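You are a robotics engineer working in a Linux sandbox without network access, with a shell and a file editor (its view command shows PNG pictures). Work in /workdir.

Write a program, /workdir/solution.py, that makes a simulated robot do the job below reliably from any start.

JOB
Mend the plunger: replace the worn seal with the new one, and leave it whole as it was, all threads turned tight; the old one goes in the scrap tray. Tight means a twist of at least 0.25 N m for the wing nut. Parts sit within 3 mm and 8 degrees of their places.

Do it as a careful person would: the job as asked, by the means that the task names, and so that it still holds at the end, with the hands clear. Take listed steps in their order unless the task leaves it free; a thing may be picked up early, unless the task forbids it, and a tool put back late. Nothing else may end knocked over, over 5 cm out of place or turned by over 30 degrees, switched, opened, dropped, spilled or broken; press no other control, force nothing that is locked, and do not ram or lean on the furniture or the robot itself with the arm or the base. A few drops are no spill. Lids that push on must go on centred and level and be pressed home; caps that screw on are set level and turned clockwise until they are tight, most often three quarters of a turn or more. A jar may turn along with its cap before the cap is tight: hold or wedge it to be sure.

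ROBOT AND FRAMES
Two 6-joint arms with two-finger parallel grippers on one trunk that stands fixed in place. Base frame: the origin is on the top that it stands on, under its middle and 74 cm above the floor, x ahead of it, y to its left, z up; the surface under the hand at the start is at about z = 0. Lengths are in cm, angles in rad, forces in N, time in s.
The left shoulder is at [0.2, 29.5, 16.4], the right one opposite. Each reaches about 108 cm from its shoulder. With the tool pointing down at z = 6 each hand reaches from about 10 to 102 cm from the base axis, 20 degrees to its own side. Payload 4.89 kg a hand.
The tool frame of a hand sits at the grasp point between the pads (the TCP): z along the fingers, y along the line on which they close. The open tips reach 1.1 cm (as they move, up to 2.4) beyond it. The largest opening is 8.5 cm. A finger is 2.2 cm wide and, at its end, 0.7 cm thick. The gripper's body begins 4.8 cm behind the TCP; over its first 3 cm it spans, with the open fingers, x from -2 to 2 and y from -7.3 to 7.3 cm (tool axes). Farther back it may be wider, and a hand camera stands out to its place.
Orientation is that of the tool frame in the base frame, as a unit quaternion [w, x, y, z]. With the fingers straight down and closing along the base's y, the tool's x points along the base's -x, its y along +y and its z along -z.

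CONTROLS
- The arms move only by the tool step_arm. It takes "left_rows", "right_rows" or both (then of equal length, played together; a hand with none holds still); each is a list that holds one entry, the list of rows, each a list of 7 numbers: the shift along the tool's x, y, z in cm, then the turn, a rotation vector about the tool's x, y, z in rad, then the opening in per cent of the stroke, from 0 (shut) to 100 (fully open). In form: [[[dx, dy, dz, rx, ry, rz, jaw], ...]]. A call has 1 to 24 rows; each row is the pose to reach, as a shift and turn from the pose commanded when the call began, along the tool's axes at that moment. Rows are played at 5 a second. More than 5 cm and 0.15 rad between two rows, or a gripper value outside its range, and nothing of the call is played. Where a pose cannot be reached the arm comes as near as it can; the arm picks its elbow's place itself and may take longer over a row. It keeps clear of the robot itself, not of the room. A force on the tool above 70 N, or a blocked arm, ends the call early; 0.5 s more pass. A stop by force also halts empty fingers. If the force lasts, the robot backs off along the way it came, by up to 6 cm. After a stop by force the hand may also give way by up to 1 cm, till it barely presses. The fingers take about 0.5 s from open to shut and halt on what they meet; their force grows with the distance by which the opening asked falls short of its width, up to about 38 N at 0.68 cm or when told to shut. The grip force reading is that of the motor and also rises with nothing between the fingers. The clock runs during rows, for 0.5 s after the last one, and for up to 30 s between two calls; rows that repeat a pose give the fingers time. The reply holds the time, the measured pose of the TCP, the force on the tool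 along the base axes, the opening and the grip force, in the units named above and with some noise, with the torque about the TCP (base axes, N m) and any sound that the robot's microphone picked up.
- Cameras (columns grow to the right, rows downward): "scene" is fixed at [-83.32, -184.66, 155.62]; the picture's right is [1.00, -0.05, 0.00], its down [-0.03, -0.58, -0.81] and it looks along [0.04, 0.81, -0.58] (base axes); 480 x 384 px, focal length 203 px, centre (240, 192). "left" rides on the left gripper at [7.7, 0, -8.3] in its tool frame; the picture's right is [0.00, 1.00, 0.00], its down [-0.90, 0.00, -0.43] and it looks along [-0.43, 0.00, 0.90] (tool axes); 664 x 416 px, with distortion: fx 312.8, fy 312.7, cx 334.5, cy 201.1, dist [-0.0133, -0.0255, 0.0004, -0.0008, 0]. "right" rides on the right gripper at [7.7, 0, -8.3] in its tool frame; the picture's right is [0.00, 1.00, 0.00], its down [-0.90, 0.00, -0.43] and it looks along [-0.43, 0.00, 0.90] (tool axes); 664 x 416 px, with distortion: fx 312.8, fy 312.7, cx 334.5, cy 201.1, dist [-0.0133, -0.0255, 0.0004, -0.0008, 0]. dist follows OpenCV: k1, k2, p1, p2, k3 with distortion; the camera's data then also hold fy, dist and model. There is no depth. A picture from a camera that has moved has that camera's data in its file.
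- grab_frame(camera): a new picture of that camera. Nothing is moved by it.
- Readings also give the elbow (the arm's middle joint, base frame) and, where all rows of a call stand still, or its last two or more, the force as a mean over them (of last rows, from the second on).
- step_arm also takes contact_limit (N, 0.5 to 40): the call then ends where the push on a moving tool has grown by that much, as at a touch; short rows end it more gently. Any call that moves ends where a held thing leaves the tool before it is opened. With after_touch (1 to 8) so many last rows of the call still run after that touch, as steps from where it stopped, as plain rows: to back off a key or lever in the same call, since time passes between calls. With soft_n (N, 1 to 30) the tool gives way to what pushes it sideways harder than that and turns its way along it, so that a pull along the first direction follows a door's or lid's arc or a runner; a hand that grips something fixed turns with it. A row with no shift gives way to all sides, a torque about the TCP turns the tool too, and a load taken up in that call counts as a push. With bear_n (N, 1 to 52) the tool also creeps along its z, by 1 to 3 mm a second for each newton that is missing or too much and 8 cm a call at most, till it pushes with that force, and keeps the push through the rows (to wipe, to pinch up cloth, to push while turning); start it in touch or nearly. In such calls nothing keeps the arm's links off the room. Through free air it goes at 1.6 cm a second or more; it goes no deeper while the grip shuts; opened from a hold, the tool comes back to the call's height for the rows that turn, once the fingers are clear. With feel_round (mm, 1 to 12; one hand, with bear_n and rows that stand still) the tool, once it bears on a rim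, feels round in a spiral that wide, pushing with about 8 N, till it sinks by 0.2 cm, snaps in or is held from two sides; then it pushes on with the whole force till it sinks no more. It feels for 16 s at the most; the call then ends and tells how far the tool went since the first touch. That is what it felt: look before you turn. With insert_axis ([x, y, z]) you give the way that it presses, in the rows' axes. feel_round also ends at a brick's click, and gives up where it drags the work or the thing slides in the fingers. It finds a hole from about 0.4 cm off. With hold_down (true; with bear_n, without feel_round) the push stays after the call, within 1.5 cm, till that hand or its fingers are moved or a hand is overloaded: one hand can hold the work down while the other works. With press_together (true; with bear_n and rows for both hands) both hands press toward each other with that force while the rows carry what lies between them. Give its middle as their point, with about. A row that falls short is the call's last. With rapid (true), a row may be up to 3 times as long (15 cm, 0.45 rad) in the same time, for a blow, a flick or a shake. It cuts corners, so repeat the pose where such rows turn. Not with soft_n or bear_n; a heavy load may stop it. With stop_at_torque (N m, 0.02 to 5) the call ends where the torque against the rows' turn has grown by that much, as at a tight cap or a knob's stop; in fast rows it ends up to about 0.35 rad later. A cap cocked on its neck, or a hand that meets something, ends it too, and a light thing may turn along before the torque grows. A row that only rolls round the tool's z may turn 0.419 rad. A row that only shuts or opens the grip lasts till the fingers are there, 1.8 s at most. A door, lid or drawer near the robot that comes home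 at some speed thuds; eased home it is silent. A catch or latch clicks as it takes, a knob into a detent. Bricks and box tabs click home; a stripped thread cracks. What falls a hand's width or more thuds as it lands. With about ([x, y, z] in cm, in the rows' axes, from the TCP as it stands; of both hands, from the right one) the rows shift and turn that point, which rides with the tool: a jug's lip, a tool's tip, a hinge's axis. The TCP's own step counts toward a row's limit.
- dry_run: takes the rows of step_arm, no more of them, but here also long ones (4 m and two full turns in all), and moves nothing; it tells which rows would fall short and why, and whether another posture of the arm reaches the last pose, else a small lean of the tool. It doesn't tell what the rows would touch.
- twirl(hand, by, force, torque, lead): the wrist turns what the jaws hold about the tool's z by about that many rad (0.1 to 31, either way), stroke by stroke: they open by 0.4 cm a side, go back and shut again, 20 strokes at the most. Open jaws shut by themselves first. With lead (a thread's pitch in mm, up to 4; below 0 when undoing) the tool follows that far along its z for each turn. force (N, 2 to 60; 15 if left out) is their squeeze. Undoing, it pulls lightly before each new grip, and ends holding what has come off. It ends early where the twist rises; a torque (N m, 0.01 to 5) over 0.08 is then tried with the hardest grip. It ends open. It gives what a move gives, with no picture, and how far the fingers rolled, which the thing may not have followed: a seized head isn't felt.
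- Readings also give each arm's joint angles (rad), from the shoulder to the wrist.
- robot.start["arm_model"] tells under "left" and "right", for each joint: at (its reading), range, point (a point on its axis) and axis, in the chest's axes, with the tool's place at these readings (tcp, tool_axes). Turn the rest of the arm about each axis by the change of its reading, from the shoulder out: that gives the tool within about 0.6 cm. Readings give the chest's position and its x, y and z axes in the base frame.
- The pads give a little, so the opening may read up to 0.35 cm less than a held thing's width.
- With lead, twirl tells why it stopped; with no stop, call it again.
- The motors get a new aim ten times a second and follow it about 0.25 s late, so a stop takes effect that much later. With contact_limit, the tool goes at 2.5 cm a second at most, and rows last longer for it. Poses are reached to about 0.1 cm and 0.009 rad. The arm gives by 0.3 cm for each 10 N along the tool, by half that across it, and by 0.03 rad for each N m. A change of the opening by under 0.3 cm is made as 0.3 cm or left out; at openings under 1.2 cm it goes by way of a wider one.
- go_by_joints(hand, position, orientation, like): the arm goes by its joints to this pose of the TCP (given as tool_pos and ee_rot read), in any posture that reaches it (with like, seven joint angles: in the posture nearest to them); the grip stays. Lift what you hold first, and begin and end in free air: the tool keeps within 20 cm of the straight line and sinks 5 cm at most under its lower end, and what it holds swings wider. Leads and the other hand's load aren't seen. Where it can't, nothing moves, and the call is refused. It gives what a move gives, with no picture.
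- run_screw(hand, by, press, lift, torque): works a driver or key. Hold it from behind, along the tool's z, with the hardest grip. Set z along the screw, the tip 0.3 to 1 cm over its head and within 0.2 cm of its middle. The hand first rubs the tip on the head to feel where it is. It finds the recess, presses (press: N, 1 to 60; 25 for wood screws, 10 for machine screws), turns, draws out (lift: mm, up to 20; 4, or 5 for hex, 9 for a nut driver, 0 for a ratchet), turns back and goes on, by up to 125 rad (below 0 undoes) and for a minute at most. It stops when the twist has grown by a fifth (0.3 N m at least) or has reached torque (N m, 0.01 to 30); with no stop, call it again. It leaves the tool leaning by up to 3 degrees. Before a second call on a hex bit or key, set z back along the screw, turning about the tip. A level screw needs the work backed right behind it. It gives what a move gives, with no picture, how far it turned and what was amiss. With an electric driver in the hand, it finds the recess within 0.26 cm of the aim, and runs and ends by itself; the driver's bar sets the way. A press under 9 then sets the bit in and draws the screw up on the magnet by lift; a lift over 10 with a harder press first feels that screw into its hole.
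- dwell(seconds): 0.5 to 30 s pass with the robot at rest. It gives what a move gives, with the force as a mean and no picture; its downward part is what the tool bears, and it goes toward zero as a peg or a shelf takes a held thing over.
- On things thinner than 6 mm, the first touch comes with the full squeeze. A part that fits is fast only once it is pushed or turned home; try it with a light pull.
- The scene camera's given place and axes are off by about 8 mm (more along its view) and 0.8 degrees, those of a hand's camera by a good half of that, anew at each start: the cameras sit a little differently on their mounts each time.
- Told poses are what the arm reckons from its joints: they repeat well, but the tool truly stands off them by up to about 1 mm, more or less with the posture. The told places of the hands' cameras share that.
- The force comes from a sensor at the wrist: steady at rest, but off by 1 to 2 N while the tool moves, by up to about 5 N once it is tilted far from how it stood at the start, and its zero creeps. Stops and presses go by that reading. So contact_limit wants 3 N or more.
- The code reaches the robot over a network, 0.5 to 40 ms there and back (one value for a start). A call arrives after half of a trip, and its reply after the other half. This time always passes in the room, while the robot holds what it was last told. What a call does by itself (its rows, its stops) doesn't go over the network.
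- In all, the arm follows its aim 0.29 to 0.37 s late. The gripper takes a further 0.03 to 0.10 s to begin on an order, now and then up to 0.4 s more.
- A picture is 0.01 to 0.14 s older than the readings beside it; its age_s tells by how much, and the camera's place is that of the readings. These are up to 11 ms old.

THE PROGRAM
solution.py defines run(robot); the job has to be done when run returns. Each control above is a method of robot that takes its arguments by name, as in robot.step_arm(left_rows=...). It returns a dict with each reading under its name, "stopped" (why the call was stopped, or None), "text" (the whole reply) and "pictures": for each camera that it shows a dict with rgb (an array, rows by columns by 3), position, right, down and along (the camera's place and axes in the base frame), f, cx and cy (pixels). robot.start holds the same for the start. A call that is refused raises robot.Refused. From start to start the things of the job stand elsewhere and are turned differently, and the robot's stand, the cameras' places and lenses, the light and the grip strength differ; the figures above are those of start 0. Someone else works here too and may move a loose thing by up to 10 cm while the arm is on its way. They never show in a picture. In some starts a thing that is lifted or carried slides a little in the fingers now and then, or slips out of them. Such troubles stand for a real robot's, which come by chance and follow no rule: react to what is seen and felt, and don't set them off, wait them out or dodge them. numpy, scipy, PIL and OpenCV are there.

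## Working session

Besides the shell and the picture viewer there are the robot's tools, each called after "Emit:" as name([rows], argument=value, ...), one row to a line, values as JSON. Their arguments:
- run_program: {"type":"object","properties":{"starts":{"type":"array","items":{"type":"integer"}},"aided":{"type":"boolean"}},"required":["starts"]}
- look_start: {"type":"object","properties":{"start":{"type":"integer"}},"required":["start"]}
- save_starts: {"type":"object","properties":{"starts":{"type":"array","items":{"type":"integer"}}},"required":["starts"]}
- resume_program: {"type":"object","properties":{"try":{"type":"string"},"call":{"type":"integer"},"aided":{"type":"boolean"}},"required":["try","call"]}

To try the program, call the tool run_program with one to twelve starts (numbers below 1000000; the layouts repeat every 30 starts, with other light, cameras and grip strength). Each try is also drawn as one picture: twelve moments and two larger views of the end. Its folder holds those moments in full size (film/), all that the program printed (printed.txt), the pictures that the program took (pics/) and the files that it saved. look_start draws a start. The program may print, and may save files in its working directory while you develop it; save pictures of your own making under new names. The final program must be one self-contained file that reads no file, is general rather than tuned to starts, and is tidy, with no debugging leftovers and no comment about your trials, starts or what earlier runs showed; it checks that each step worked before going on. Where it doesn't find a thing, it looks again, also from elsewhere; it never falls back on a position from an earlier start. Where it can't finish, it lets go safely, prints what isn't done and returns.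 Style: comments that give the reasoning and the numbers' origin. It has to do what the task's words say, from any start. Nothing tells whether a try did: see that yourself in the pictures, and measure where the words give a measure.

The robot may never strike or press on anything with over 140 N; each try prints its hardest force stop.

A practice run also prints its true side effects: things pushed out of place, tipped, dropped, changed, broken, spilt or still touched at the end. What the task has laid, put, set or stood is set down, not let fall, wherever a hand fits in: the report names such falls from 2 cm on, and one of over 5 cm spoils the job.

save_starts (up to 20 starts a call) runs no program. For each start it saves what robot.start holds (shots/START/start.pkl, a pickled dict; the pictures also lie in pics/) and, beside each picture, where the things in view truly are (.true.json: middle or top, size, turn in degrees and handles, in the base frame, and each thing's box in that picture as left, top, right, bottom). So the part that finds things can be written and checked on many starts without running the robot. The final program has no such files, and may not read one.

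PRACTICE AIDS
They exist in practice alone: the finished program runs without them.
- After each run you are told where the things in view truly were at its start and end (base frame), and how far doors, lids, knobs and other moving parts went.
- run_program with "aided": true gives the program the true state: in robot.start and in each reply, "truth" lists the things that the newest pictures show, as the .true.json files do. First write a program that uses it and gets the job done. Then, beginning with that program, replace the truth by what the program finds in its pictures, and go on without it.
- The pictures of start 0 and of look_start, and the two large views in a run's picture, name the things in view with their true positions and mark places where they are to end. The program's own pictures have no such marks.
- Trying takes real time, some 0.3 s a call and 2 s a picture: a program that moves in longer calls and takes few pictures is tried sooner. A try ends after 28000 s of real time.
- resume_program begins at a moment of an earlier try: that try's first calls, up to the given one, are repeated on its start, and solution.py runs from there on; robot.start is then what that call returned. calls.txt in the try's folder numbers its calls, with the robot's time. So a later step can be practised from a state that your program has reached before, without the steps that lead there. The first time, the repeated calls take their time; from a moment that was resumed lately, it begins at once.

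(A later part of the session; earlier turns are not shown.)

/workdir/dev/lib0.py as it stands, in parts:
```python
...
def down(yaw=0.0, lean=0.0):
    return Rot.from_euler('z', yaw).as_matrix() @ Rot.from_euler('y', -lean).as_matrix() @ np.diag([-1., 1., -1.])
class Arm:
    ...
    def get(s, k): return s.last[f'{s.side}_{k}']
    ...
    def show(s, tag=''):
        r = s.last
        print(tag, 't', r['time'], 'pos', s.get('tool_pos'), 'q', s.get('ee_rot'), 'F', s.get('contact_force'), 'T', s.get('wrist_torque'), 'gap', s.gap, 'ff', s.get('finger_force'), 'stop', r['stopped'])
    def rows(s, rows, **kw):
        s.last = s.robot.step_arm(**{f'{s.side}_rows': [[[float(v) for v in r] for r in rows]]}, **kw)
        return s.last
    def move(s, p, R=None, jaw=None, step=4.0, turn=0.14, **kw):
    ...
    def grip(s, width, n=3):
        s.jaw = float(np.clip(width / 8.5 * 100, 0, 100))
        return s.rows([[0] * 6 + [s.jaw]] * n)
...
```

```bash
cd /workdir/runs/004_start3 && ls -R . && cat calls.txt && cut -c1-250 printed.txt
```

```text
.:
calls.txt
film
film.png
pics
printed.txt
solution.py

./film:
00_0s.png
01_0s.png
02_6s.png
03_6s.png
04_6s.png
05_13s.png
06_13s.png
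07_18s.png
08_18s.png
09_18s.png
10_20s.png
11_20s.png

./pics:
000_left.json
000_left.png
000_right.json
000_right.png
000_scene.json
000_scene.png
005_right.json
005_right.png
007_right.json
007_right.png
009_right.json
009_right.png
012_right.json
012_right.png
014_right.json
014_right.png
016_right.json
016_right.png
020_right.json
020_right.png
1 2.2 s step_arm
2 4.7 s step_arm
3 6.5 s step_arm
4 6.5 s grab_frame
5 8.1 s step_arm
6 8.1 s grab_frame
7 9.8 s step_arm
8 9.8 s grab_frame
9 12.8 s step_arm
10 12.8 s grab_frame
11 14.4 s step_arm
12 14.4 s grab_frame
13 15.7 s step_arm
14 15.7 s grab_frame
15 17.9 s step_arm
16 19.5 s step_arm
17 19.5 s grab_frame
[{'name': 'new seal', 'centre': [24.2, -31.6, 0.8], 'size': [5.2, 5.2, 1.6], 'yaw': -23.0, 'tilt': 0, 'foot_top_z': [0.0, 1.6]}, {'name': 'brass spacer', 'centre': [30.0, -12.0, 8.4], 'size': [4.1, 4.1, 2.8], 'yaw': -90.0, 'tilt': 0, 'foot_top_z': [7
L t 2.2 pos [44.96, 34.97, 42.06] q [0.0, 0.0, 1.0, -0.002] F [0.6, -0.5, -1.1] T [0.09, 0.07, 0.0] gap 8.53 ff 0.0 stop None
time: 2.2
left_tool_pos: [44.96, 34.97, 42.06]
left_ee_rot: [0.0, 0.0, 1.0, -0.002]
left_contact_force: [0.6, -0.5, -1.1]
left_wrist_torque: [0.09, 0.07, 0.0]
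left_finger_gap: 8.53
left_finger_force: 0.0
left_joint angles: [-0.169, -0.262, 0.0, 1.606, 1.344, 1.567, -0.169]
left_elbow: [-4.71, 39.5, 57.51]
right_tool_pos: [55.29, -56.67, 40.65]
right_ee_rot: [0.0, 0.001, 1.0, 0.0]
right_contact_force: [0.2, -0.1, -0.1]
right_wrist_torque: [0.02, 0.02, 0.01]
right_finger_gap: 8.53
right_finger_force: 0.1
right_joint angles: [-0.553, 0.021, 0.0, 1.398, 1.419, 1.571, -0.552]
right_elbow: [7.09, -41.91, 58.9]
left joints allow a turn about the tool's z of: [2.793, -3.142]
chest position: [-0.0, -0.01, 16.39]
chest axes: [[1.0, 0.0001, 0.0], [-0.0001, 1.0, 0.0], [0.0, 0.0, 1.0]]
head pan, tilt: [-0.113, 1.119]
dict_keys(['stopped', 'text', 'time', 'left_tool_pos', 'left_ee_rot', 'left_contact_force', 'left_wrist_torque', 'left_finger_gap', 'left_finger_force', 'left_joint angles', 'left_elbow', 'right_tool_pos', 'right_ee_rot', 'right_contact_force', 'righ
 t 4.7 pos [29.93, -35.02, 41.97] q [0.002, 0.001, 1.0, -0.001] F [0.5, -0.5, -0.3] T [0.09, 0.07, -0.01] gap 8.53 ff 0.0 stop None
[ 35.906 -17.87   27.301]
 t 6.5 pos [35.83, -17.82, 27.36] q [0.268, 0.073, 0.96, -0.022] F [-0.5, -1.1, -1.1] T [0.13, -0.18, 0.08] gap 8.53 ff 0.0 stop None
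taken [{'name': 'new seal', 'centre': [24.2, -31.6, 0.8], 'size': [5.2, 5.2, 1.6], 'yaw': -23.0, 'tilt': 0, 'foot_top_z': [0.0, 1.6]}, {'name': 'brass spacer', 'centre': [30.0, -12.0, 8.4], 'size': [4.1, 4.1, 2.8], 'yaw': -90.0, 'tilt': 0, 'foot_top_
 t 8.1 pos [27.98, -20.12, 34.94] q [0.004, -0.002, 1.0, 0.003] F [0.3, 0.0, -0.5] T [0.01, 0.06, -0.01] gap 8.53 ff 0.1 stop None
 t 9.8 pos [29.94, -11.98, 20.95] q [-0.004, -0.001, 1.0, -0.001] F [0.1, 0.2, -0.3] T [-0.02, 0.04, 0.01] gap 8.53 ff 0.1 stop None
 t 12.8 pos [30.02, -11.99, 21.01] q [-0.001, -0.706, 0.708, 0.001] F [-0.3, 0.2, -0.5] T [-0.04, -0.03, 0.0] gap 8.53 ff 0.1 stop None
[ 29.995 -18.254  19.547]
 t 14.4 pos [29.98, -18.27, 19.55] q [-0.212, 0.676, -0.675, -0.208] F [2.3, 1.6, -0.8] T [-0.08, 0.3, 0.12] gap 8.53 ff 0.1 stop None
[ 29.995 -18.715  16.264]
 t 15.7 pos [30.03, -18.71, 16.25] q [0.34, -0.619, 0.621, 0.339] F [3.7, 1.2, -0.3] T [0.0, 0.28, 0.36] gap 8.53 ff 0.0 stop None
time: 15.7
left_tool_pos: [45.0, 34.98, 42.02]
left_ee_rot: [0.0, 0.0, 1.0, 0.0]
left_contact_force: [-0.3, 0.0, -0.7]
left_wrist_torque: [0.01, -0.04, 0.01]
left_finger_gap: 8.53
left_finger_force: 0.0
left_joint angles: [-0.166, -0.26, 0.0, 1.606, 1.346, 1.571, -0.168]
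left_elbow: [-4.69, 39.5, 57.48]
right_tool_pos: [30.03, -18.71, 16.25]
right_ee_rot: [0.34, -0.619, 0.621, 0.339]
right_contact_force: [3.7, 1.2, -0.3]
right_wrist_torque: [0.0, 0.28, 0.36]
right_finger_gap: 8.53
right_finger_force: 0.0
right_joint angles: [-0.468, -0.586, 0.0, 2.599, 1.4, 0.719, -2.323]
right_elbow: [-14.69, -30.79, 51.8]
right joints allow a turn about the tool's z of: [5.236, -0.698]
chest position: [-0.0, -0.01, 16.39]
chest axes: [[1.0, 0.0, 0.0], [0.0, 1.0, 0.0], [0.0, 0.0, 1.0]]
head pan, tilt: [-0.113, 1.119]
 t 17.9 pos [28.01, -25.01, 25.08] q [0.001, 0.709, -0.705, 0.002] F [0.3, 0.5, -0.5] T [-0.07, 0.06, 0.01] gap 8.53 ff 0.1 stop None
 t 19.5 pos [24.17, -31.56, 7.98] q [0.0, -0.707, 0.708, 0.0] F [0.1, 0.4, -0.2] T [-0.04, 0.03, 0.01] gap 8.53 ff 0.0 stop None
[{'name': 'new seal', 'centre': [24.2, -31.6, 0.8], 'size': [5.2, 5.2, 1.6], 'yaw': -23.0, 'tilt': 0, 'foot_top_z': [0.0, 1.6]}, {'name': 'brass spacer', 'centre': [30.0, -12.0, 8.4], 'size': [4.1, 4.1, 2.8], 'yaw': -90.0, 'tilt': 0, 'foot_top_z': [7
time: 19.5
left_tool_pos: [45.0, 34.97, 42.02]
left_ee_rot: [0.0, 0.0, 1.0, 0.0]
left_contact_force: [-0.2, 0.1, -0.7]
left_wrist_torque: [-0.01, -0.03, 0.0]
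left_finger_gap: 8.53
left_finger_force: 0.1
left_joint angles: [-0.166, -0.26, 0.0, 1.606, 1.346, 1.571, -0.168]
left_elbow: [-4.69, 39.5, 57.48]
right_tool_pos: [24.17, -31.56, 7.98]
right_ee_rot: [0.0, -0.707, 0.708, 0.0]
right_contact_force: [0.1, 0.4, -0.2]
right_wrist_torque: [-0.04, 0.03, 0.01]
right_finger_gap: 8.53
right_finger_force: 0.0
right_joint angles: [-0.173, -0.805, 0.0, 2.731, 1.927, 1.571, -1.742]
right_elbow: [-24.09, -36.0, 45.89]
right joints allow a turn about the tool's z of: [1.047, -1.222]
chest position: [-0.0, -0.01, 16.39]
chest axes: [[1.0, 0.0, 0.0], [0.0, 1.0, 0.0], [0.0, 0.0, 1.0]]
head pan, tilt: [-0.113, 1.119]
```

View /workdir/runs/004_start3/film.png

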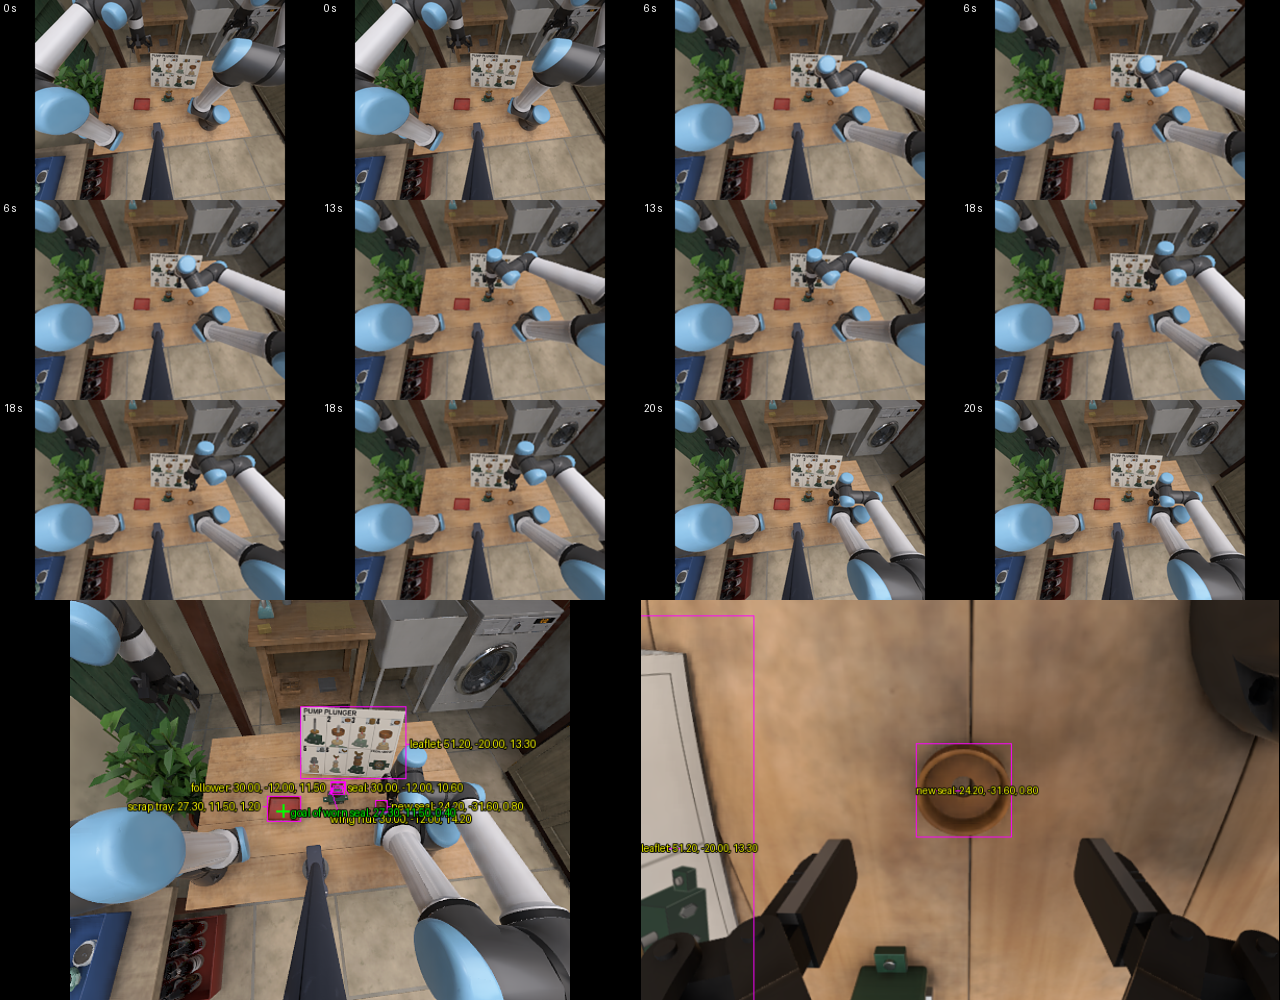

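```bash
cd /workdir && cat > dev/mont.py <<'E'
import sys
from PIL import Image, ImageDraw
# mont.py out cols scale rot files...
out,cols,sc,rot=sys.argv[1],int(sys.argv[2]),float(sys.argv[3]),int(sys.argv[4])
fs=sys.argv[5:]
ims=[Image.open(f).convert('RGB').rotate(rot) for f in fs]
w,h=[int(v*sc) for v in ims[0].size]
W=Image.new('RGB',(cols*w,((len(ims)+cols-1)//cols)*h))
for i,m in enumerate(ims):
    m=m.resize((w,h),Image.LANCZOS); ImageDraw.Draw(m).text((3,3),'/'.join(fs[i].split('/')[-3:]).replace('/pics',''),fill=(255,255,0))
    W.paste(m,((i%cols)*w,(i//cols)*h))
W.save(out)
E
P=runs/004_start3/pics; python3 dev/mont.py m.png 2 1.3 180 $P/005_right.png $P/007_right.png $P/009_right.png $P/012_right.png $P/014_right.png $P/016_right.png
```

```text
(no output)
```

View /workdir/m.png

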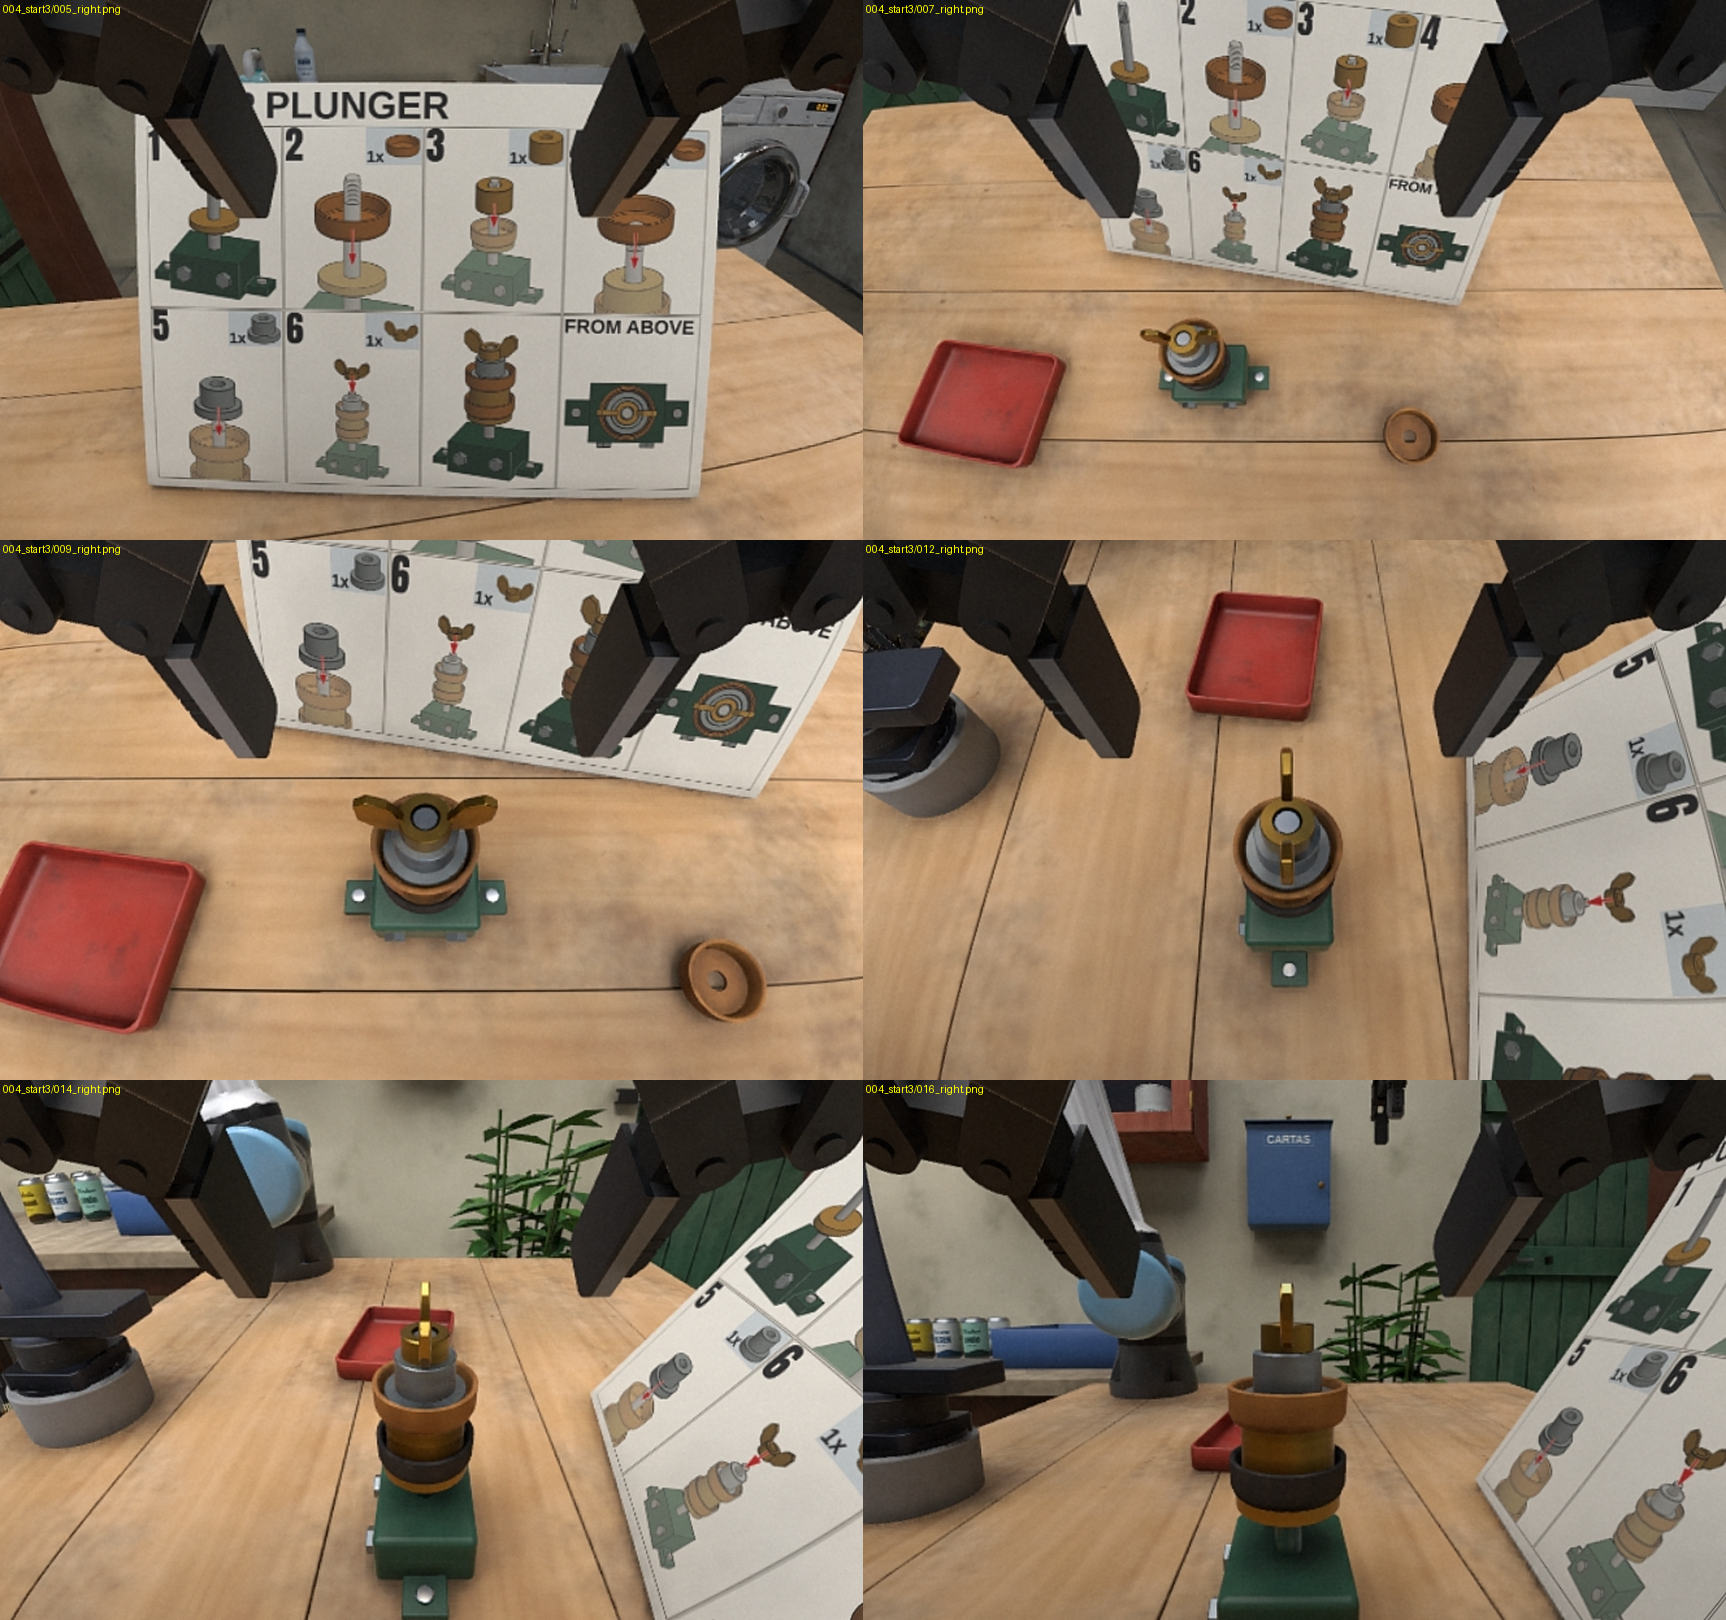

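```bash
cd /workdir && python3 -c "
from PIL import Image
P='runs/004_start3/pics/'
W=Image.new('RGB',(1800,1200))
for i,(n,b) in enumerate([('009',(260,95,410,245))]):
    W.paste(Image.open(P+n+'_right.png').crop(b).resize((600,600),Image.BICUBIC).rotate(180),(0,0))
W.paste(Image.open(P+'012_right.png').crop((260,115,410,265)).resize((600,600),Image.BICUBIC).rotate(180),(0,600))
W.paste(Image.open(P+'016_right.png').crop((275,30,395,270)).resize((600,1200),Image.BICUBIC).rotate(180),(600,0))
W.paste(Image.open(P+'020_right.png').crop((275,135,395,255)).resize((600,600),Image.BICUBIC).rotate(180),(1200,0))
W.paste(Image.open(P+'005_right.png').crop((120,35,340,175)).resize((600,382),Image.BICUBIC).rotate(180),(1200,600))
W.save('m.png')
"; for n in 009 012 014 016 020; do cat runs/004_start3/pics/${n}_right.json; echo; done
```

```text
{"position": [22.31, -11.9, 29.3], "right": [-0.0019, 1.0, -0.002], "down": [0.9059, 0.0026, 0.4233], "along": [0.4234, -0.001, -0.906], "f": 312.8, "cx": 334.5, "cy": 201.1, "fy": 312.7, "dist": [-0.0133, -0.0255, 0.0004, -0.0008, 0], "model": "radial", "age_s": 0.073}
{"position": [30.04, -19.6, 29.28], "right": [-1.0, 0.0032, 0.0029], "down": [0.0042, 0.9027, 0.4302], "along": [-0.0013, 0.4302, -0.9027], "f": 312.8, "cx": 334.5, "cy": 201.1, "fy": 312.7, "dist": [-0.0133, -0.0255, 0.0004, -0.0008, 0], "model": "radial", "age_s": 0.089}
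{"position": [29.99, -29.23, 21.99], "right": [-1.0, 0.0009, -0.0039], "down": [-0.0029, 0.4977, 0.8674], "along": [0.0028, 0.8674, -0.4977], "f": 312.8, "cx": 334.5, "cy": 201.1, "fy": 312.7, "dist": [-0.0133, -0.0255, 0.0004, -0.0008, 0], "model": "radial", "age_s": 0.091}
{"position": [30.02, -29.77, 14.24], "right": [-1.0, 0.0022, 0.0008], "down": [0.0012, 0.1236, 0.9923], "along": [0.0021, 0.9923, -0.1236], "f": 312.8, "cx": 334.5, "cy": 201.1, "fy": 312.7, "dist": [-0.0133, -0.0255, 0.0004, -0.0008, 0], "model": "radial", "age_s": 0.091}
{"position": [24.19, -39.17, 16.25], "right": [-1.0, 0.0014, 0.0012], "down": [0.0018, 0.9027, 0.4302], "along": [-0.0006, 0.4302, -0.9027], "f": 312.8, "cx": 334.5, "cy": 201.1, "fy": 312.7, "dist": [-0.0133, -0.0255, 0.0004, -0.0008, 0], "model": "radial", "age_s": 0.087}
```

View /workdir/m.png

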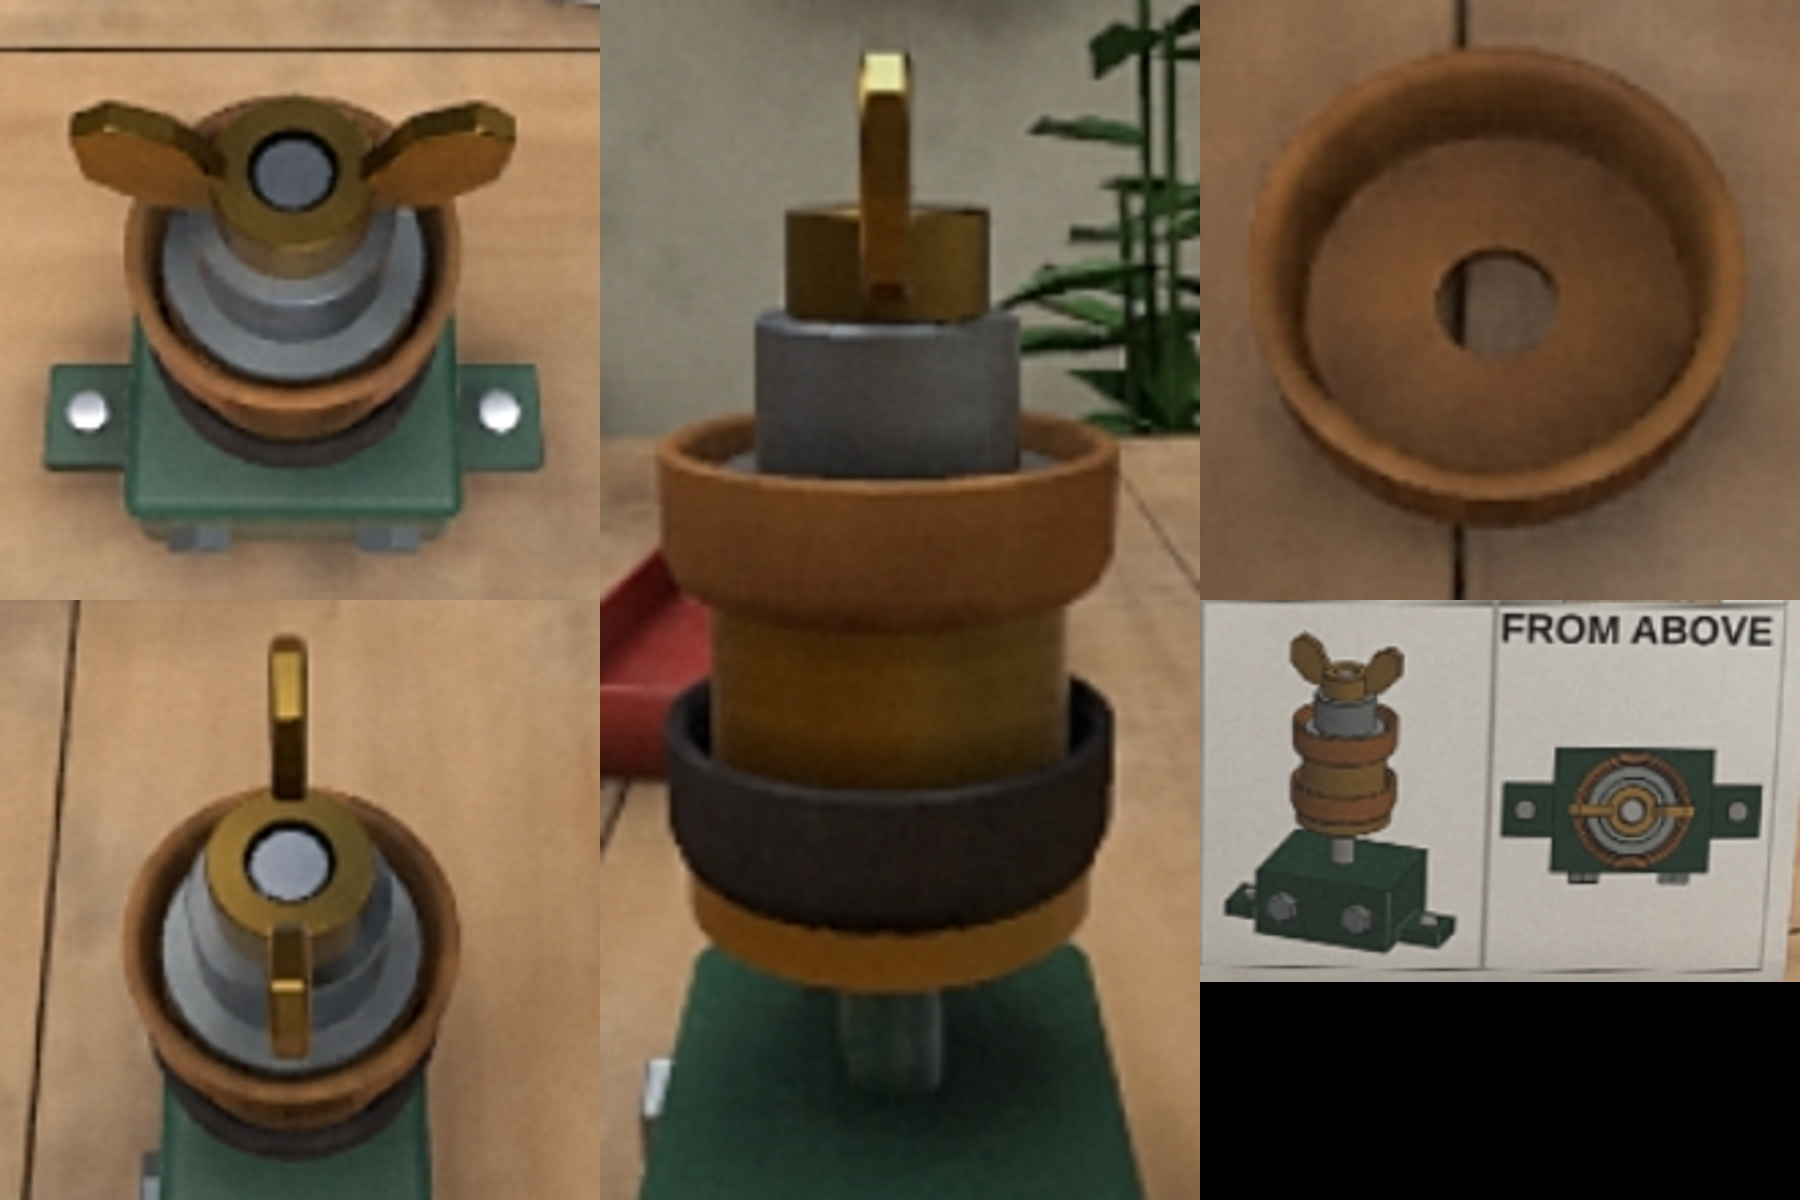

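```bash
cd /workdir && cat >> dev/lib0.py <<'E'
def exact(a, p, R, **kw):
    a.move(p, R, **kw); a.rows([[0]*6+[a.jaw]]*2)
    if np.linalg.norm(a.pos - p) > 0.02:
        a.move(p, R); a.rows([[0]*6+[a.jaw]]*2)
def truth(robot, cam, names=None):
    r = robot.grab_frame(camera=cam)
    for t in r.get('truth', []):
        if t['name'] not in ('leaflet', 'scrap tray') and (names is None or t['name'] in names): print('    ', t)
E
cat > dev/e2.py <<'E'
def run(robot):
    A, L_ = Arm(robot, 'right'), Arm(robot, 'left')
    L_.move([45, 35, 42], down())
    A.last = L_.last
    A.move([30, -20, 38], down(-0.8))
    exact(A, [30, -12, 20], down(-np.pi/2), jaw=50); A.show('above')
    exact(A, [30, -12, 15.4], down(-np.pi/2), step=1); A.show('at')
    truth(robot, 'right', ['wing nut'])
    A.grip(2.6); A.show('g2.6')
    A.grip(1.5); A.show('g1.5')
    A.last = robot.dwell(seconds=1); A.show('dw')
    truth(robot, 'right', ['wing nut'])
    for i in range(6):
        A.rows([[0,0,0,0,0,-0.05,A.jaw]]*3); A.show(f'turn {i}')
    for i in range(9):
        A.rows([[0,0,0,0,0,-0.316*k/3,A.jaw] for k in (1,2,3,3,3)]); A.show(f'turn {i}')
        if 'sound' in A.last['text']: print(A.last['text'])
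    print(A.last['text'])
    truth(robot, 'right', ['wing nut'])
E
cat dev/lib0.py dev/e2.py > solution.py
```

```text
(no output)
```

Emit:
run_program(starts=[3], aided=true)

```text
start 3: the program ran to its end; ended at 41 s after 31 calls; force stops 0; side effects: pp nut is still touched; picture: runs/005_start3/film.png
truly, at the start (base frame, cm): new seal middle [24.2, -31.6, 0.8], turned -23.0 degrees; brass spacer middle [30.0, -12.0, 8.4], turned -90.0 degrees; seal middle [30.0, -12.0, 10.6], turned -90.0 degrees; follower middle [30.0, -12.0, 11.5], turned -90.0 degrees; wing nut middle [30.0, -12.0, 14.2], turned -90.0 degrees; worn seal middle [30.0, -12.0, 7.4], turned -90.0 degrees; scrap tray top [27.3, 11.5, 0.4], turned -97.0 degrees; leaflet middle [51.2, -20.0, 13.3], turned -100.0 degrees; scrap tray middle [27.3, 11.5, 1.2], turned -97.0 degrees
truly, at the end (base frame, cm): new seal middle [24.2, -31.6, 0.8], turned -23.0 degrees; brass spacer middle [30.0, -12.0, 8.4], turned -90.0 degrees; seal middle [30.0, -12.0, 10.6], turned -90.0 degrees; follower middle [30.0, -12.0, 11.5], turned -90.0 degrees; wing nut middle [30.0, -12.0, 14.3], turned 90.0 degrees; worn seal middle [30.0, -12.0, 7.4], turned -90.0 degrees; scrap tray top [27.3, 11.5, 0.4], turned -97.0 degrees; leaflet middle [51.2, -20.0, 13.3], turned -100.0 degrees; scrap tray middle [27.3, 11.5, 1.2], turned -97.0 degrees
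0.0] F [-0.4, 0.5, 0.4] T [-0.07, -0.03, -0.03] gap 2.27 ff 40.6 stop None
turn 5 t 26.1 pos [30.0, -11.99, 15.36] q [0.002, 0.594, 0.804, 0.0] F [-0.2, 0.0, 0.1] T [0.01, 0.01, -0.03] gap 2.27 ff 40.7 stop None
turn 0 t 27.7 pos [30.0, -11.99, 15.37] q [0.001, 0.458, 0.889, 0.0] F [0.0, 0.1, 0.2] T [-0.03, 0.04, -0.01] gap 2.27 ff 41.2 stop None
turn 1 t 29.3 pos [30.0, -12.0, 15.37] q [0.001, 0.312, 0.95, 0.0] F [-0.9, -0.8, 0.8] T [0.07, -0.05, -0.03] gap 2.27 ff 41.0 stop None
turn 2 t 30.9 pos [29.99, -12.0, 15.38] q [0.001, 0.161, 0.987, 0.0] F [-0.5, -4.8, 0.1] T [0.1, 0.03, -0.02] gap 2.27 ff 41.1 stop None
turn 3 t 32.6 pos [29.99, -12.01, 15.39] q [0.002, 0.002, 1.0, 0.001] F [-0.8, -4.3, 0.9] T [-0.01, -0.04, -0.03] gap 2.27 ff 41.2 stop None
turn 4 t 34.2 pos [30.01, -12.01, 15.41] q [0.001, -0.156, 0.988, 0.0] F [-0.8, -5.4, 3.4] T [0.04, 0.13, -0.04] gap 2.27 ff 41.0 stop None
turn 5 t 35.8 pos [30.02, -12.02, 15.42] q [0.001, -0.309, 0.951, 0.0] F [-0.5, -4.9, 3.1] T [0.01, 0.13, -0.02] gap 2.27 ff 41.5 stop None
turn 6 t 37.4 pos [30.02, -12.01, 15.43] q [0.0, -0.455, 0.891, -0.001] F [-1.2, -4.6, 3.3] T [0.0, 0.04, -0.02] gap 2.27 ff 41.0 stop None
turn 7 t 39.0 pos [30.03, -12.01, 15.44] q [-0.001, -0.59, 0.808, -0.002] F [-1.3, -4.4, 3.4] T [-0.13, 0.04, -0.04] gap 2.27 ff 42.0 stop None
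turn 8 t 40.6 pos [30.03, -12.01, 15.44] q [0.001, 0.709, -0.705, 0.002] F [-1.6, -4.0, 3.5] T [-0.16, 0.02, -0.04] gap 2.27 ff 40.8 stop None
time: 40.6
left_tool_pos: [45.03, 35.01, 42.01]
left_ee_rot: [0.0, 0.0, 1.0, 0.0]
left_contact_force: [0.3, -0.7, -0.7]
left_mean force: [0.36, -0.49, -0.51]
left_wrist_torque: [0.1, 0.03, 0.0]
left_finger_gap: 8.53
left_finger_force: 0.1
left_joint angles: [-0.168, -0.258, 0.0, 1.606, 1.346, 1.571, -0.168]
left_elbow: [-4.59, 39.5, 57.51]
right_tool_pos: [30.03, -12.01, 15.44]
right_ee_rot: [0.001, 0.709, -0.705, 0.002]
right_contact_force: [-1.6, -4.0, 3.5]
right_mean force: [-1.63, -4.02, 3.76]
right_wrist_torque: [-0.16, 0.02, -0.04]
right_finger_gap: 2.27
right_finger_force: 40.8
right_joint angles: [0.541, -0.204, 0.0, 2.262, 2.059, 1.574, -1.035]
right_elbow: [-1.71, -45.81, 58.02]
right joints allow a turn about the tool's z of: [4.014, -1.92]
chest position: [-0.0, -0.01, 16.39]
chest axes: [[1.0, 0.0, 0.0], [0.0, 1.0, 0.0], [0.0, 0.0, 1.0]]
head pan, tilt: [-0.113, 1.119]
     {'name': 'wing nut', 'centre': [30.0, -12.0, 14.3], 'size': [5.6, 2.3, 2.8], 'yaw': 90.0, 'tilt': 0, 'foot_top_z': [12.9, 15.7]}
```

```bash
cd /workdir && D=$(ls -d runs/* | tail -1); echo $D; cut -c1-220 $D/printed.txt; tail -2 $D/calls.txt; ls $D/pics
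```

```text
runs/005_start3
above t 9.9 pos [30.04, -12.02, 20.0] q [-0.001, 0.706, 0.708, -0.002] F [0.2, 0.0, 0.1] T [0.02, 0.07, 0.0] gap 4.28 ff 0.0 stop None
at t 14.4 pos [30.01, -11.99, 15.34] q [0.002, 0.706, 0.708, -0.001] F [0.1, -0.1, 0.0] T [0.02, 0.04, 0.02] gap 4.28 ff 0.1 stop None
     {'name': 'wing nut', 'centre': [30.0, -12.0, 14.2], 'size': [5.6, 2.3, 2.8], 'yaw': -90.0, 'tilt': 0, 'foot_top_z': [12.8, 15.6]}
g2.6 t 15.8 pos [30.01, -11.99, 15.34] q [0.002, 0.706, 0.708, -0.001] F [0.1, 0.1, 0.0] T [0.0, 0.05, 0.02] gap 2.6 ff 0.0 stop None
g1.5 t 17.3 pos [30.01, -11.99, 15.35] q [0.002, 0.706, 0.708, -0.001] F [0.9, 0.8, 0.3] T [-0.04, -0.12, 0.02] gap 2.27 ff 40.9 stop None
dw t 18.8 pos [30.01, -11.99, 15.35] q [0.002, 0.707, 0.707, -0.001] F [-0.5, 0.0, 0.0] T [0.01, -0.18, 0.06] gap 2.27 ff 41.2 stop None
     {'name': 'wing nut', 'centre': [30.0, -12.0, 14.2], 'size': [5.6, 2.3, 2.8], 'yaw': -90.0, 'tilt': 0, 'foot_top_z': [12.8, 15.6]}
turn 0 t 20.0 pos [30.01, -11.99, 15.35] q [0.002, 0.688, 0.725, 0.0] F [1.0, 1.1, -0.3] T [-0.05, -0.15, -0.08] gap 2.27 ff 41.1 stop None
turn 1 t 21.2 pos [30.01, -11.99, 15.35] q [0.002, 0.672, 0.741, -0.001] F [0.4, 0.2, -0.2] T [0.01, 0.03, -0.07] gap 2.27 ff 40.8 stop None
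turn 2 t 22.4 pos [30.0, -11.99, 15.35] q [0.002, 0.651, 0.759, 0.0] F [0.8, -0.5, 1.1] T [0.06, 0.22, -0.06] gap 2.27 ff 41.1 stop None
turn 3 t 23.7 pos [30.0, -11.99, 15.35] q [0.002, 0.633, 0.774, -0.001] F [0.0, 0.2, 0.4] T [-0.07, -0.04, 0.01] gap 2.27 ff 41.0 stop None
turn 4 t 24.9 pos [30.0, -11.99, 15.36] q [0.002, 0.613, 0.79, 0.0] F [-0.4, 0.5, 0.4] T [-0.07, -0.03, -0.03] gap 2.27 ff 40.6 stop None
turn 5 t 26.1 pos [30.0, -11.99, 15.36] q [0.002, 0.594, 0.804, 0.0] F [-0.2, 0.0, 0.1] T [0.01, 0.01, -0.03] gap 2.27 ff 40.7 stop None
turn 0 t 27.7 pos [30.0, -11.99, 15.37] q [0.001, 0.458, 0.889, 0.0] F [0.0, 0.1, 0.2] T [-0.03, 0.04, -0.01] gap 2.27 ff 41.2 stop None
turn 1 t 29.3 pos [30.0, -12.0, 15.37] q [0.001, 0.312, 0.95, 0.0] F [-0.9, -0.8, 0.8] T [0.07, -0.05, -0.03] gap 2.27 ff 41.0 stop None
turn 2 t 30.9 pos [29.99, -12.0, 15.38] q [0.001, 0.161, 0.987, 0.0] F [-0.5, -4.8, 0.1] T [0.1, 0.03, -0.02] gap 2.27 ff 41.1 stop None
turn 3 t 32.6 pos [29.99, -12.01, 15.39] q [0.002, 0.002, 1.0, 0.001] F [-0.8, -4.3, 0.9] T [-0.01, -0.04, -0.03] gap 2.27 ff 41.2 stop None
turn 4 t 34.2 pos [30.01, -12.01, 15.41] q [0.001, -0.156, 0.988, 0.0] F [-0.8, -5.4, 3.4] T [0.04, 0.13, -0.04] gap 2.27 ff 41.0 stop None
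turn 5 t 35.8 pos [30.02, -12.02, 15.42] q [0.001, -0.309, 0.951, 0.0] F [-0.5, -4.9, 3.1] T [0.01, 0.13, -0.02] gap 2.27 ff 41.5 stop None
turn 6 t 37.4 pos [30.02, -12.01, 15.43] q [0.0, -0.455, 0.891, -0.001] F [-1.2, -4.6, 3.3] T [0.0, 0.04, -0.02] gap 2.27 ff 41.0 stop None
turn 7 t 39.0 pos [30.03, -12.01, 15.44] q [-0.001, -0.59, 0.808, -0.002] F [-1.3, -4.4, 3.4] T [-0.13, 0.04, -0.04] gap 2.27 ff 42.0 stop None
turn 8 t 40.6 pos [30.03, -12.01, 15.44] q [0.001, 0.709, -0.705, 0.002] F [-1.6, -4.0, 3.5] T [-0.16, 0.02, -0.04] gap 2.27 ff 40.8 stop None
time: 40.6
left_tool_pos: [45.03, 35.01, 42.01]
left_ee_rot: [0.0, 0.0, 1.0, 0.0]
left_contact_force: [0.3, -0.7, -0.7]
left_mean force: [0.36, -0.49, -0.51]
left_wrist_torque: [0.1, 0.03, 0.0]
left_finger_gap: 8.53
left_finger_force: 0.1
left_joint angles: [-0.168, -0.258, 0.0, 1.606, 1.346, 1.571, -0.168]
left_elbow: [-4.59, 39.5, 57.51]
right_tool_pos: [30.03, -12.01, 15.44]
right_ee_rot: [0.001, 0.709, -0.705, 0.002]
right_contact_force: [-1.6, -4.0, 3.5]
right_mean force: [-1.63, -4.02, 3.76]
right_wrist_torque: [-0.16, 0.02, -0.04]
right_finger_gap: 2.27
right_finger_force: 40.8
right_joint angles: [0.541, -0.204, 0.0, 2.262, 2.059, 1.574, -1.035]
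right_elbow: [-1.71, -45.81, 58.02]
right joints allow a turn about the tool's z of: [4.014, -1.92]
chest position: [-0.0, -0.01, 16.39]
chest axes: [[1.0, 0.0, 0.0], [0.0, 1.0, 0.0], [0.0, 0.0, 1.0]]
head pan, tilt: [-0.113, 1.119]
     {'name': 'wing nut', 'centre': [30.0, -12.0, 14.3], 'size': [5.6, 2.3, 2.8], 'yaw': 90.0, 'tilt': 0, 'foot_top_z': [12.9, 15.7]}
30 40.6 s step_arm
31 40.6 s grab_frame
000_left.json
000_left.png
000_right.json
000_right.png
000_scene.json
000_scene.png
013_right.json
013_right.png
018_right.json
018_right.png
038_right.json
038_right.png
```

```bash
cd /workdir && cat > dev/e3.py <<'E'
def extra(r):
    print('  TEXT:', [l for l in r['text'].split('\n') if not l.startswith(('left_', 'right_', 'chest', 'head', 'time'))], [k for k in r.keys() if not k.startswith(('left_', 'right_', 'chest', 'head', 'time'))])
def run(robot):
    A = Arm(robot, 'right')
    for k in range(5):
        A.last = robot.twirl(hand='right', by=-6.28, lead=-2.0, force=20); A.show('tw'); extra(A.last)
        truth(robot, 'right', ['wing nut'])
        if A.get('finger_force') > 5: break
E
cat dev/lib0.py dev/e3.py > solution.py
```

```text
(no output)
```

Emit:
resume_program(try="runs/005_start3", call=30, aided=true)

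```text
start 3: the program ran to its end; ended at 173 s after 8 calls; force stops 0; side effects: pp nut is still touched; picture: runs/006_start3/film.png
truly, at the start (base frame, cm): new seal middle [24.2, -31.6, 0.8], turned -23.0 degrees; brass spacer middle [30.0, -12.0, 8.4], turned -90.0 degrees; seal middle [30.0, -12.0, 10.6], turned -90.0 degrees; follower middle [30.0, -12.0, 11.5], turned -90.0 degrees; wing nut middle [30.0, -12.0, 14.2], turned -90.0 degrees; worn seal middle [30.0, -12.0, 7.4], turned -90.0 degrees; scrap tray top [27.3, 11.5, 0.4], turned -97.0 degrees; leaflet middle [51.2, -20.0, 13.3], turned -100.0 degrees; scrap tray middle [27.3, 11.5, 1.2], turned -97.0 degrees
truly, at the end (base frame, cm): new seal middle [24.2, -31.6, 0.8], turned -23.0 degrees; brass spacer middle [30.0, -12.0, 8.4], turned -90.0 degrees; seal middle [30.0, -12.0, 10.6], turned -90.0 degrees; follower middle [30.0, -12.0, 11.5], turned -90.0 degrees; wing nut middle [30.0, -12.0, 14.2], turned 0.0 degrees; worn seal middle [30.0, -12.0, 7.4], turned -90.0 degrees; scrap tray top [27.3, 11.5, 0.4], turned -97.0 degrees; leaflet middle [51.2, -20.0, 13.3], turned -100.0 degrees; scrap tray middle [27.3, 11.5, 1.2], turned -97.0 degrees
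tw t 73.5 pos [30.0, -12.01, 15.62] q [0.002, 0.708, -0.706, 0.004] F [0.0, 0.3, -0.4] T [-0.02, 0.02, -0.01] gap 3.48 ff 0.1 stop None
  TEXT: ['fingers rolled: -6.283', 'strokes: 4'] ['stopped', 'text', 'fingers rolled', 'strokes', 'truth', 'pictures']
     {'name': 'wing nut', 'centre': [30.0, -12.0, 14.3], 'size': [5.6, 2.3, 2.8], 'yaw': 127.0, 'tilt': 0, 'foot_top_z': [12.9, 15.7]}
tw t 106.3 pos [29.97, -11.98, 15.8] q [-0.001, 0.708, -0.706, 0.008] F [-0.2, -0.1, 0.1] T [0.01, 0.0, 0.0] gap 3.48 ff 0.1 stop None
  TEXT: ['fingers rolled: -6.283', 'strokes: 4'] ['stopped', 'text', 'fingers rolled', 'strokes', 'truth', 'pictures']
     {'name': 'wing nut', 'centre': [30.0, -12.0, 14.3], 'size': [5.6, 2.3, 2.8], 'yaw': 126.0, 'tilt': 0, 'foot_top_z': [12.9, 15.7]}
tw t 139.8 pos [29.97, -11.99, 16.0] q [0.004, -0.706, 0.708, -0.015] F [-0.2, 0.0, -0.6] T [0.01, -0.01, 0.0] gap 3.48 ff 0.1 stop None
  TEXT: ['fingers rolled: -6.283', 'strokes: 4'] ['stopped', 'text', 'fingers rolled', 'strokes', 'truth', 'pictures']
     {'name': 'wing nut', 'centre': [30.0, -12.0, 14.3], 'size': [5.6, 2.3, 2.8], 'yaw': 125.0, 'tilt': 0, 'foot_top_z': [12.9, 15.7]}
tw t 173.4 pos [29.96, -11.97, 16.58] q [0.014, 0.003, 1.0, -0.012] F [0.0, 0.6, -0.9] T [0.01, -0.05, -0.05] gap 0.47 ff 39.5 stop the grip shut on nothing
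  TEXT: ['fingers rolled: -4.712', 'strokes: 3', 'stopped: the grip shut on nothing'] ['stopped', 'text', 'fingers rolled', 'strokes', 'truth', 'pictures']
     {'name': 'wing nut', 'centre': [30.0, -12.0, 14.2], 'size': [5.6, 2.3, 2.8], 'yaw': 0.0, 'tilt': 0, 'foot_top_z': [12.8, 15.6]}
```

```bash
cd /workdir && D=$(ls -d runs/* | tail -1); echo $D; cut -c1-520 $D/printed.txt; tail -2 $D/calls.txt; ls $D/pics
```

```text
runs/006_start3
tw t 73.5 pos [30.0, -12.01, 15.62] q [0.002, 0.708, -0.706, 0.004] F [0.0, 0.3, -0.4] T [-0.02, 0.02, -0.01] gap 3.48 ff 0.1 stop None
  TEXT: ['fingers rolled: -6.283', 'strokes: 4'] ['stopped', 'text', 'fingers rolled', 'strokes', 'truth', 'pictures']
     {'name': 'wing nut', 'centre': [30.0, -12.0, 14.3], 'size': [5.6, 2.3, 2.8], 'yaw': 127.0, 'tilt': 0, 'foot_top_z': [12.9, 15.7]}
tw t 106.3 pos [29.97, -11.98, 15.8] q [-0.001, 0.708, -0.706, 0.008] F [-0.2, -0.1, 0.1] T [0.01, 0.0, 0.0] gap 3.48 ff 0.1 stop None
  TEXT: ['fingers rolled: -6.283', 'strokes: 4'] ['stopped', 'text', 'fingers rolled', 'strokes', 'truth', 'pictures']
     {'name': 'wing nut', 'centre': [30.0, -12.0, 14.3], 'size': [5.6, 2.3, 2.8], 'yaw': 126.0, 'tilt': 0, 'foot_top_z': [12.9, 15.7]}
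tw t 139.8 pos [29.97, -11.99, 16.0] q [0.004, -0.706, 0.708, -0.015] F [-0.2, 0.0, -0.6] T [0.01, -0.01, 0.0] gap 3.48 ff 0.1 stop None
  TEXT: ['fingers rolled: -6.283', 'strokes: 4'] ['stopped', 'text', 'fingers rolled', 'strokes', 'truth', 'pictures']
     {'name': 'wing nut', 'centre': [30.0, -12.0, 14.3], 'size': [5.6, 2.3, 2.8], 'yaw': 125.0, 'tilt': 0, 'foot_top_z': [12.9, 15.7]}
tw t 173.4 pos [29.96, -11.97, 16.58] q [0.014, 0.003, 1.0, -0.012] F [0.0, 0.6, -0.9] T [0.01, -0.05, -0.05] gap 0.47 ff 39.5 stop the grip shut on nothing
  TEXT: ['fingers rolled: -4.712', 'strokes: 3', 'stopped: the grip shut on nothing'] ['stopped', 'text', 'fingers rolled', 'strokes', 'truth', 'pictures']
     {'name': 'wing nut', 'centre': [30.0, -12.0, 14.2], 'size': [5.6, 2.3, 2.8], 'yaw': 0.0, 'tilt': 0, 'foot_top_z': [12.8, 15.6]}
37 173.4 s twirl
38 173.4 s grab_frame
041_right.json
041_right.png
044_right.json
044_right.png
047_right.json
047_right.png
050_right.json
050_right.png
```

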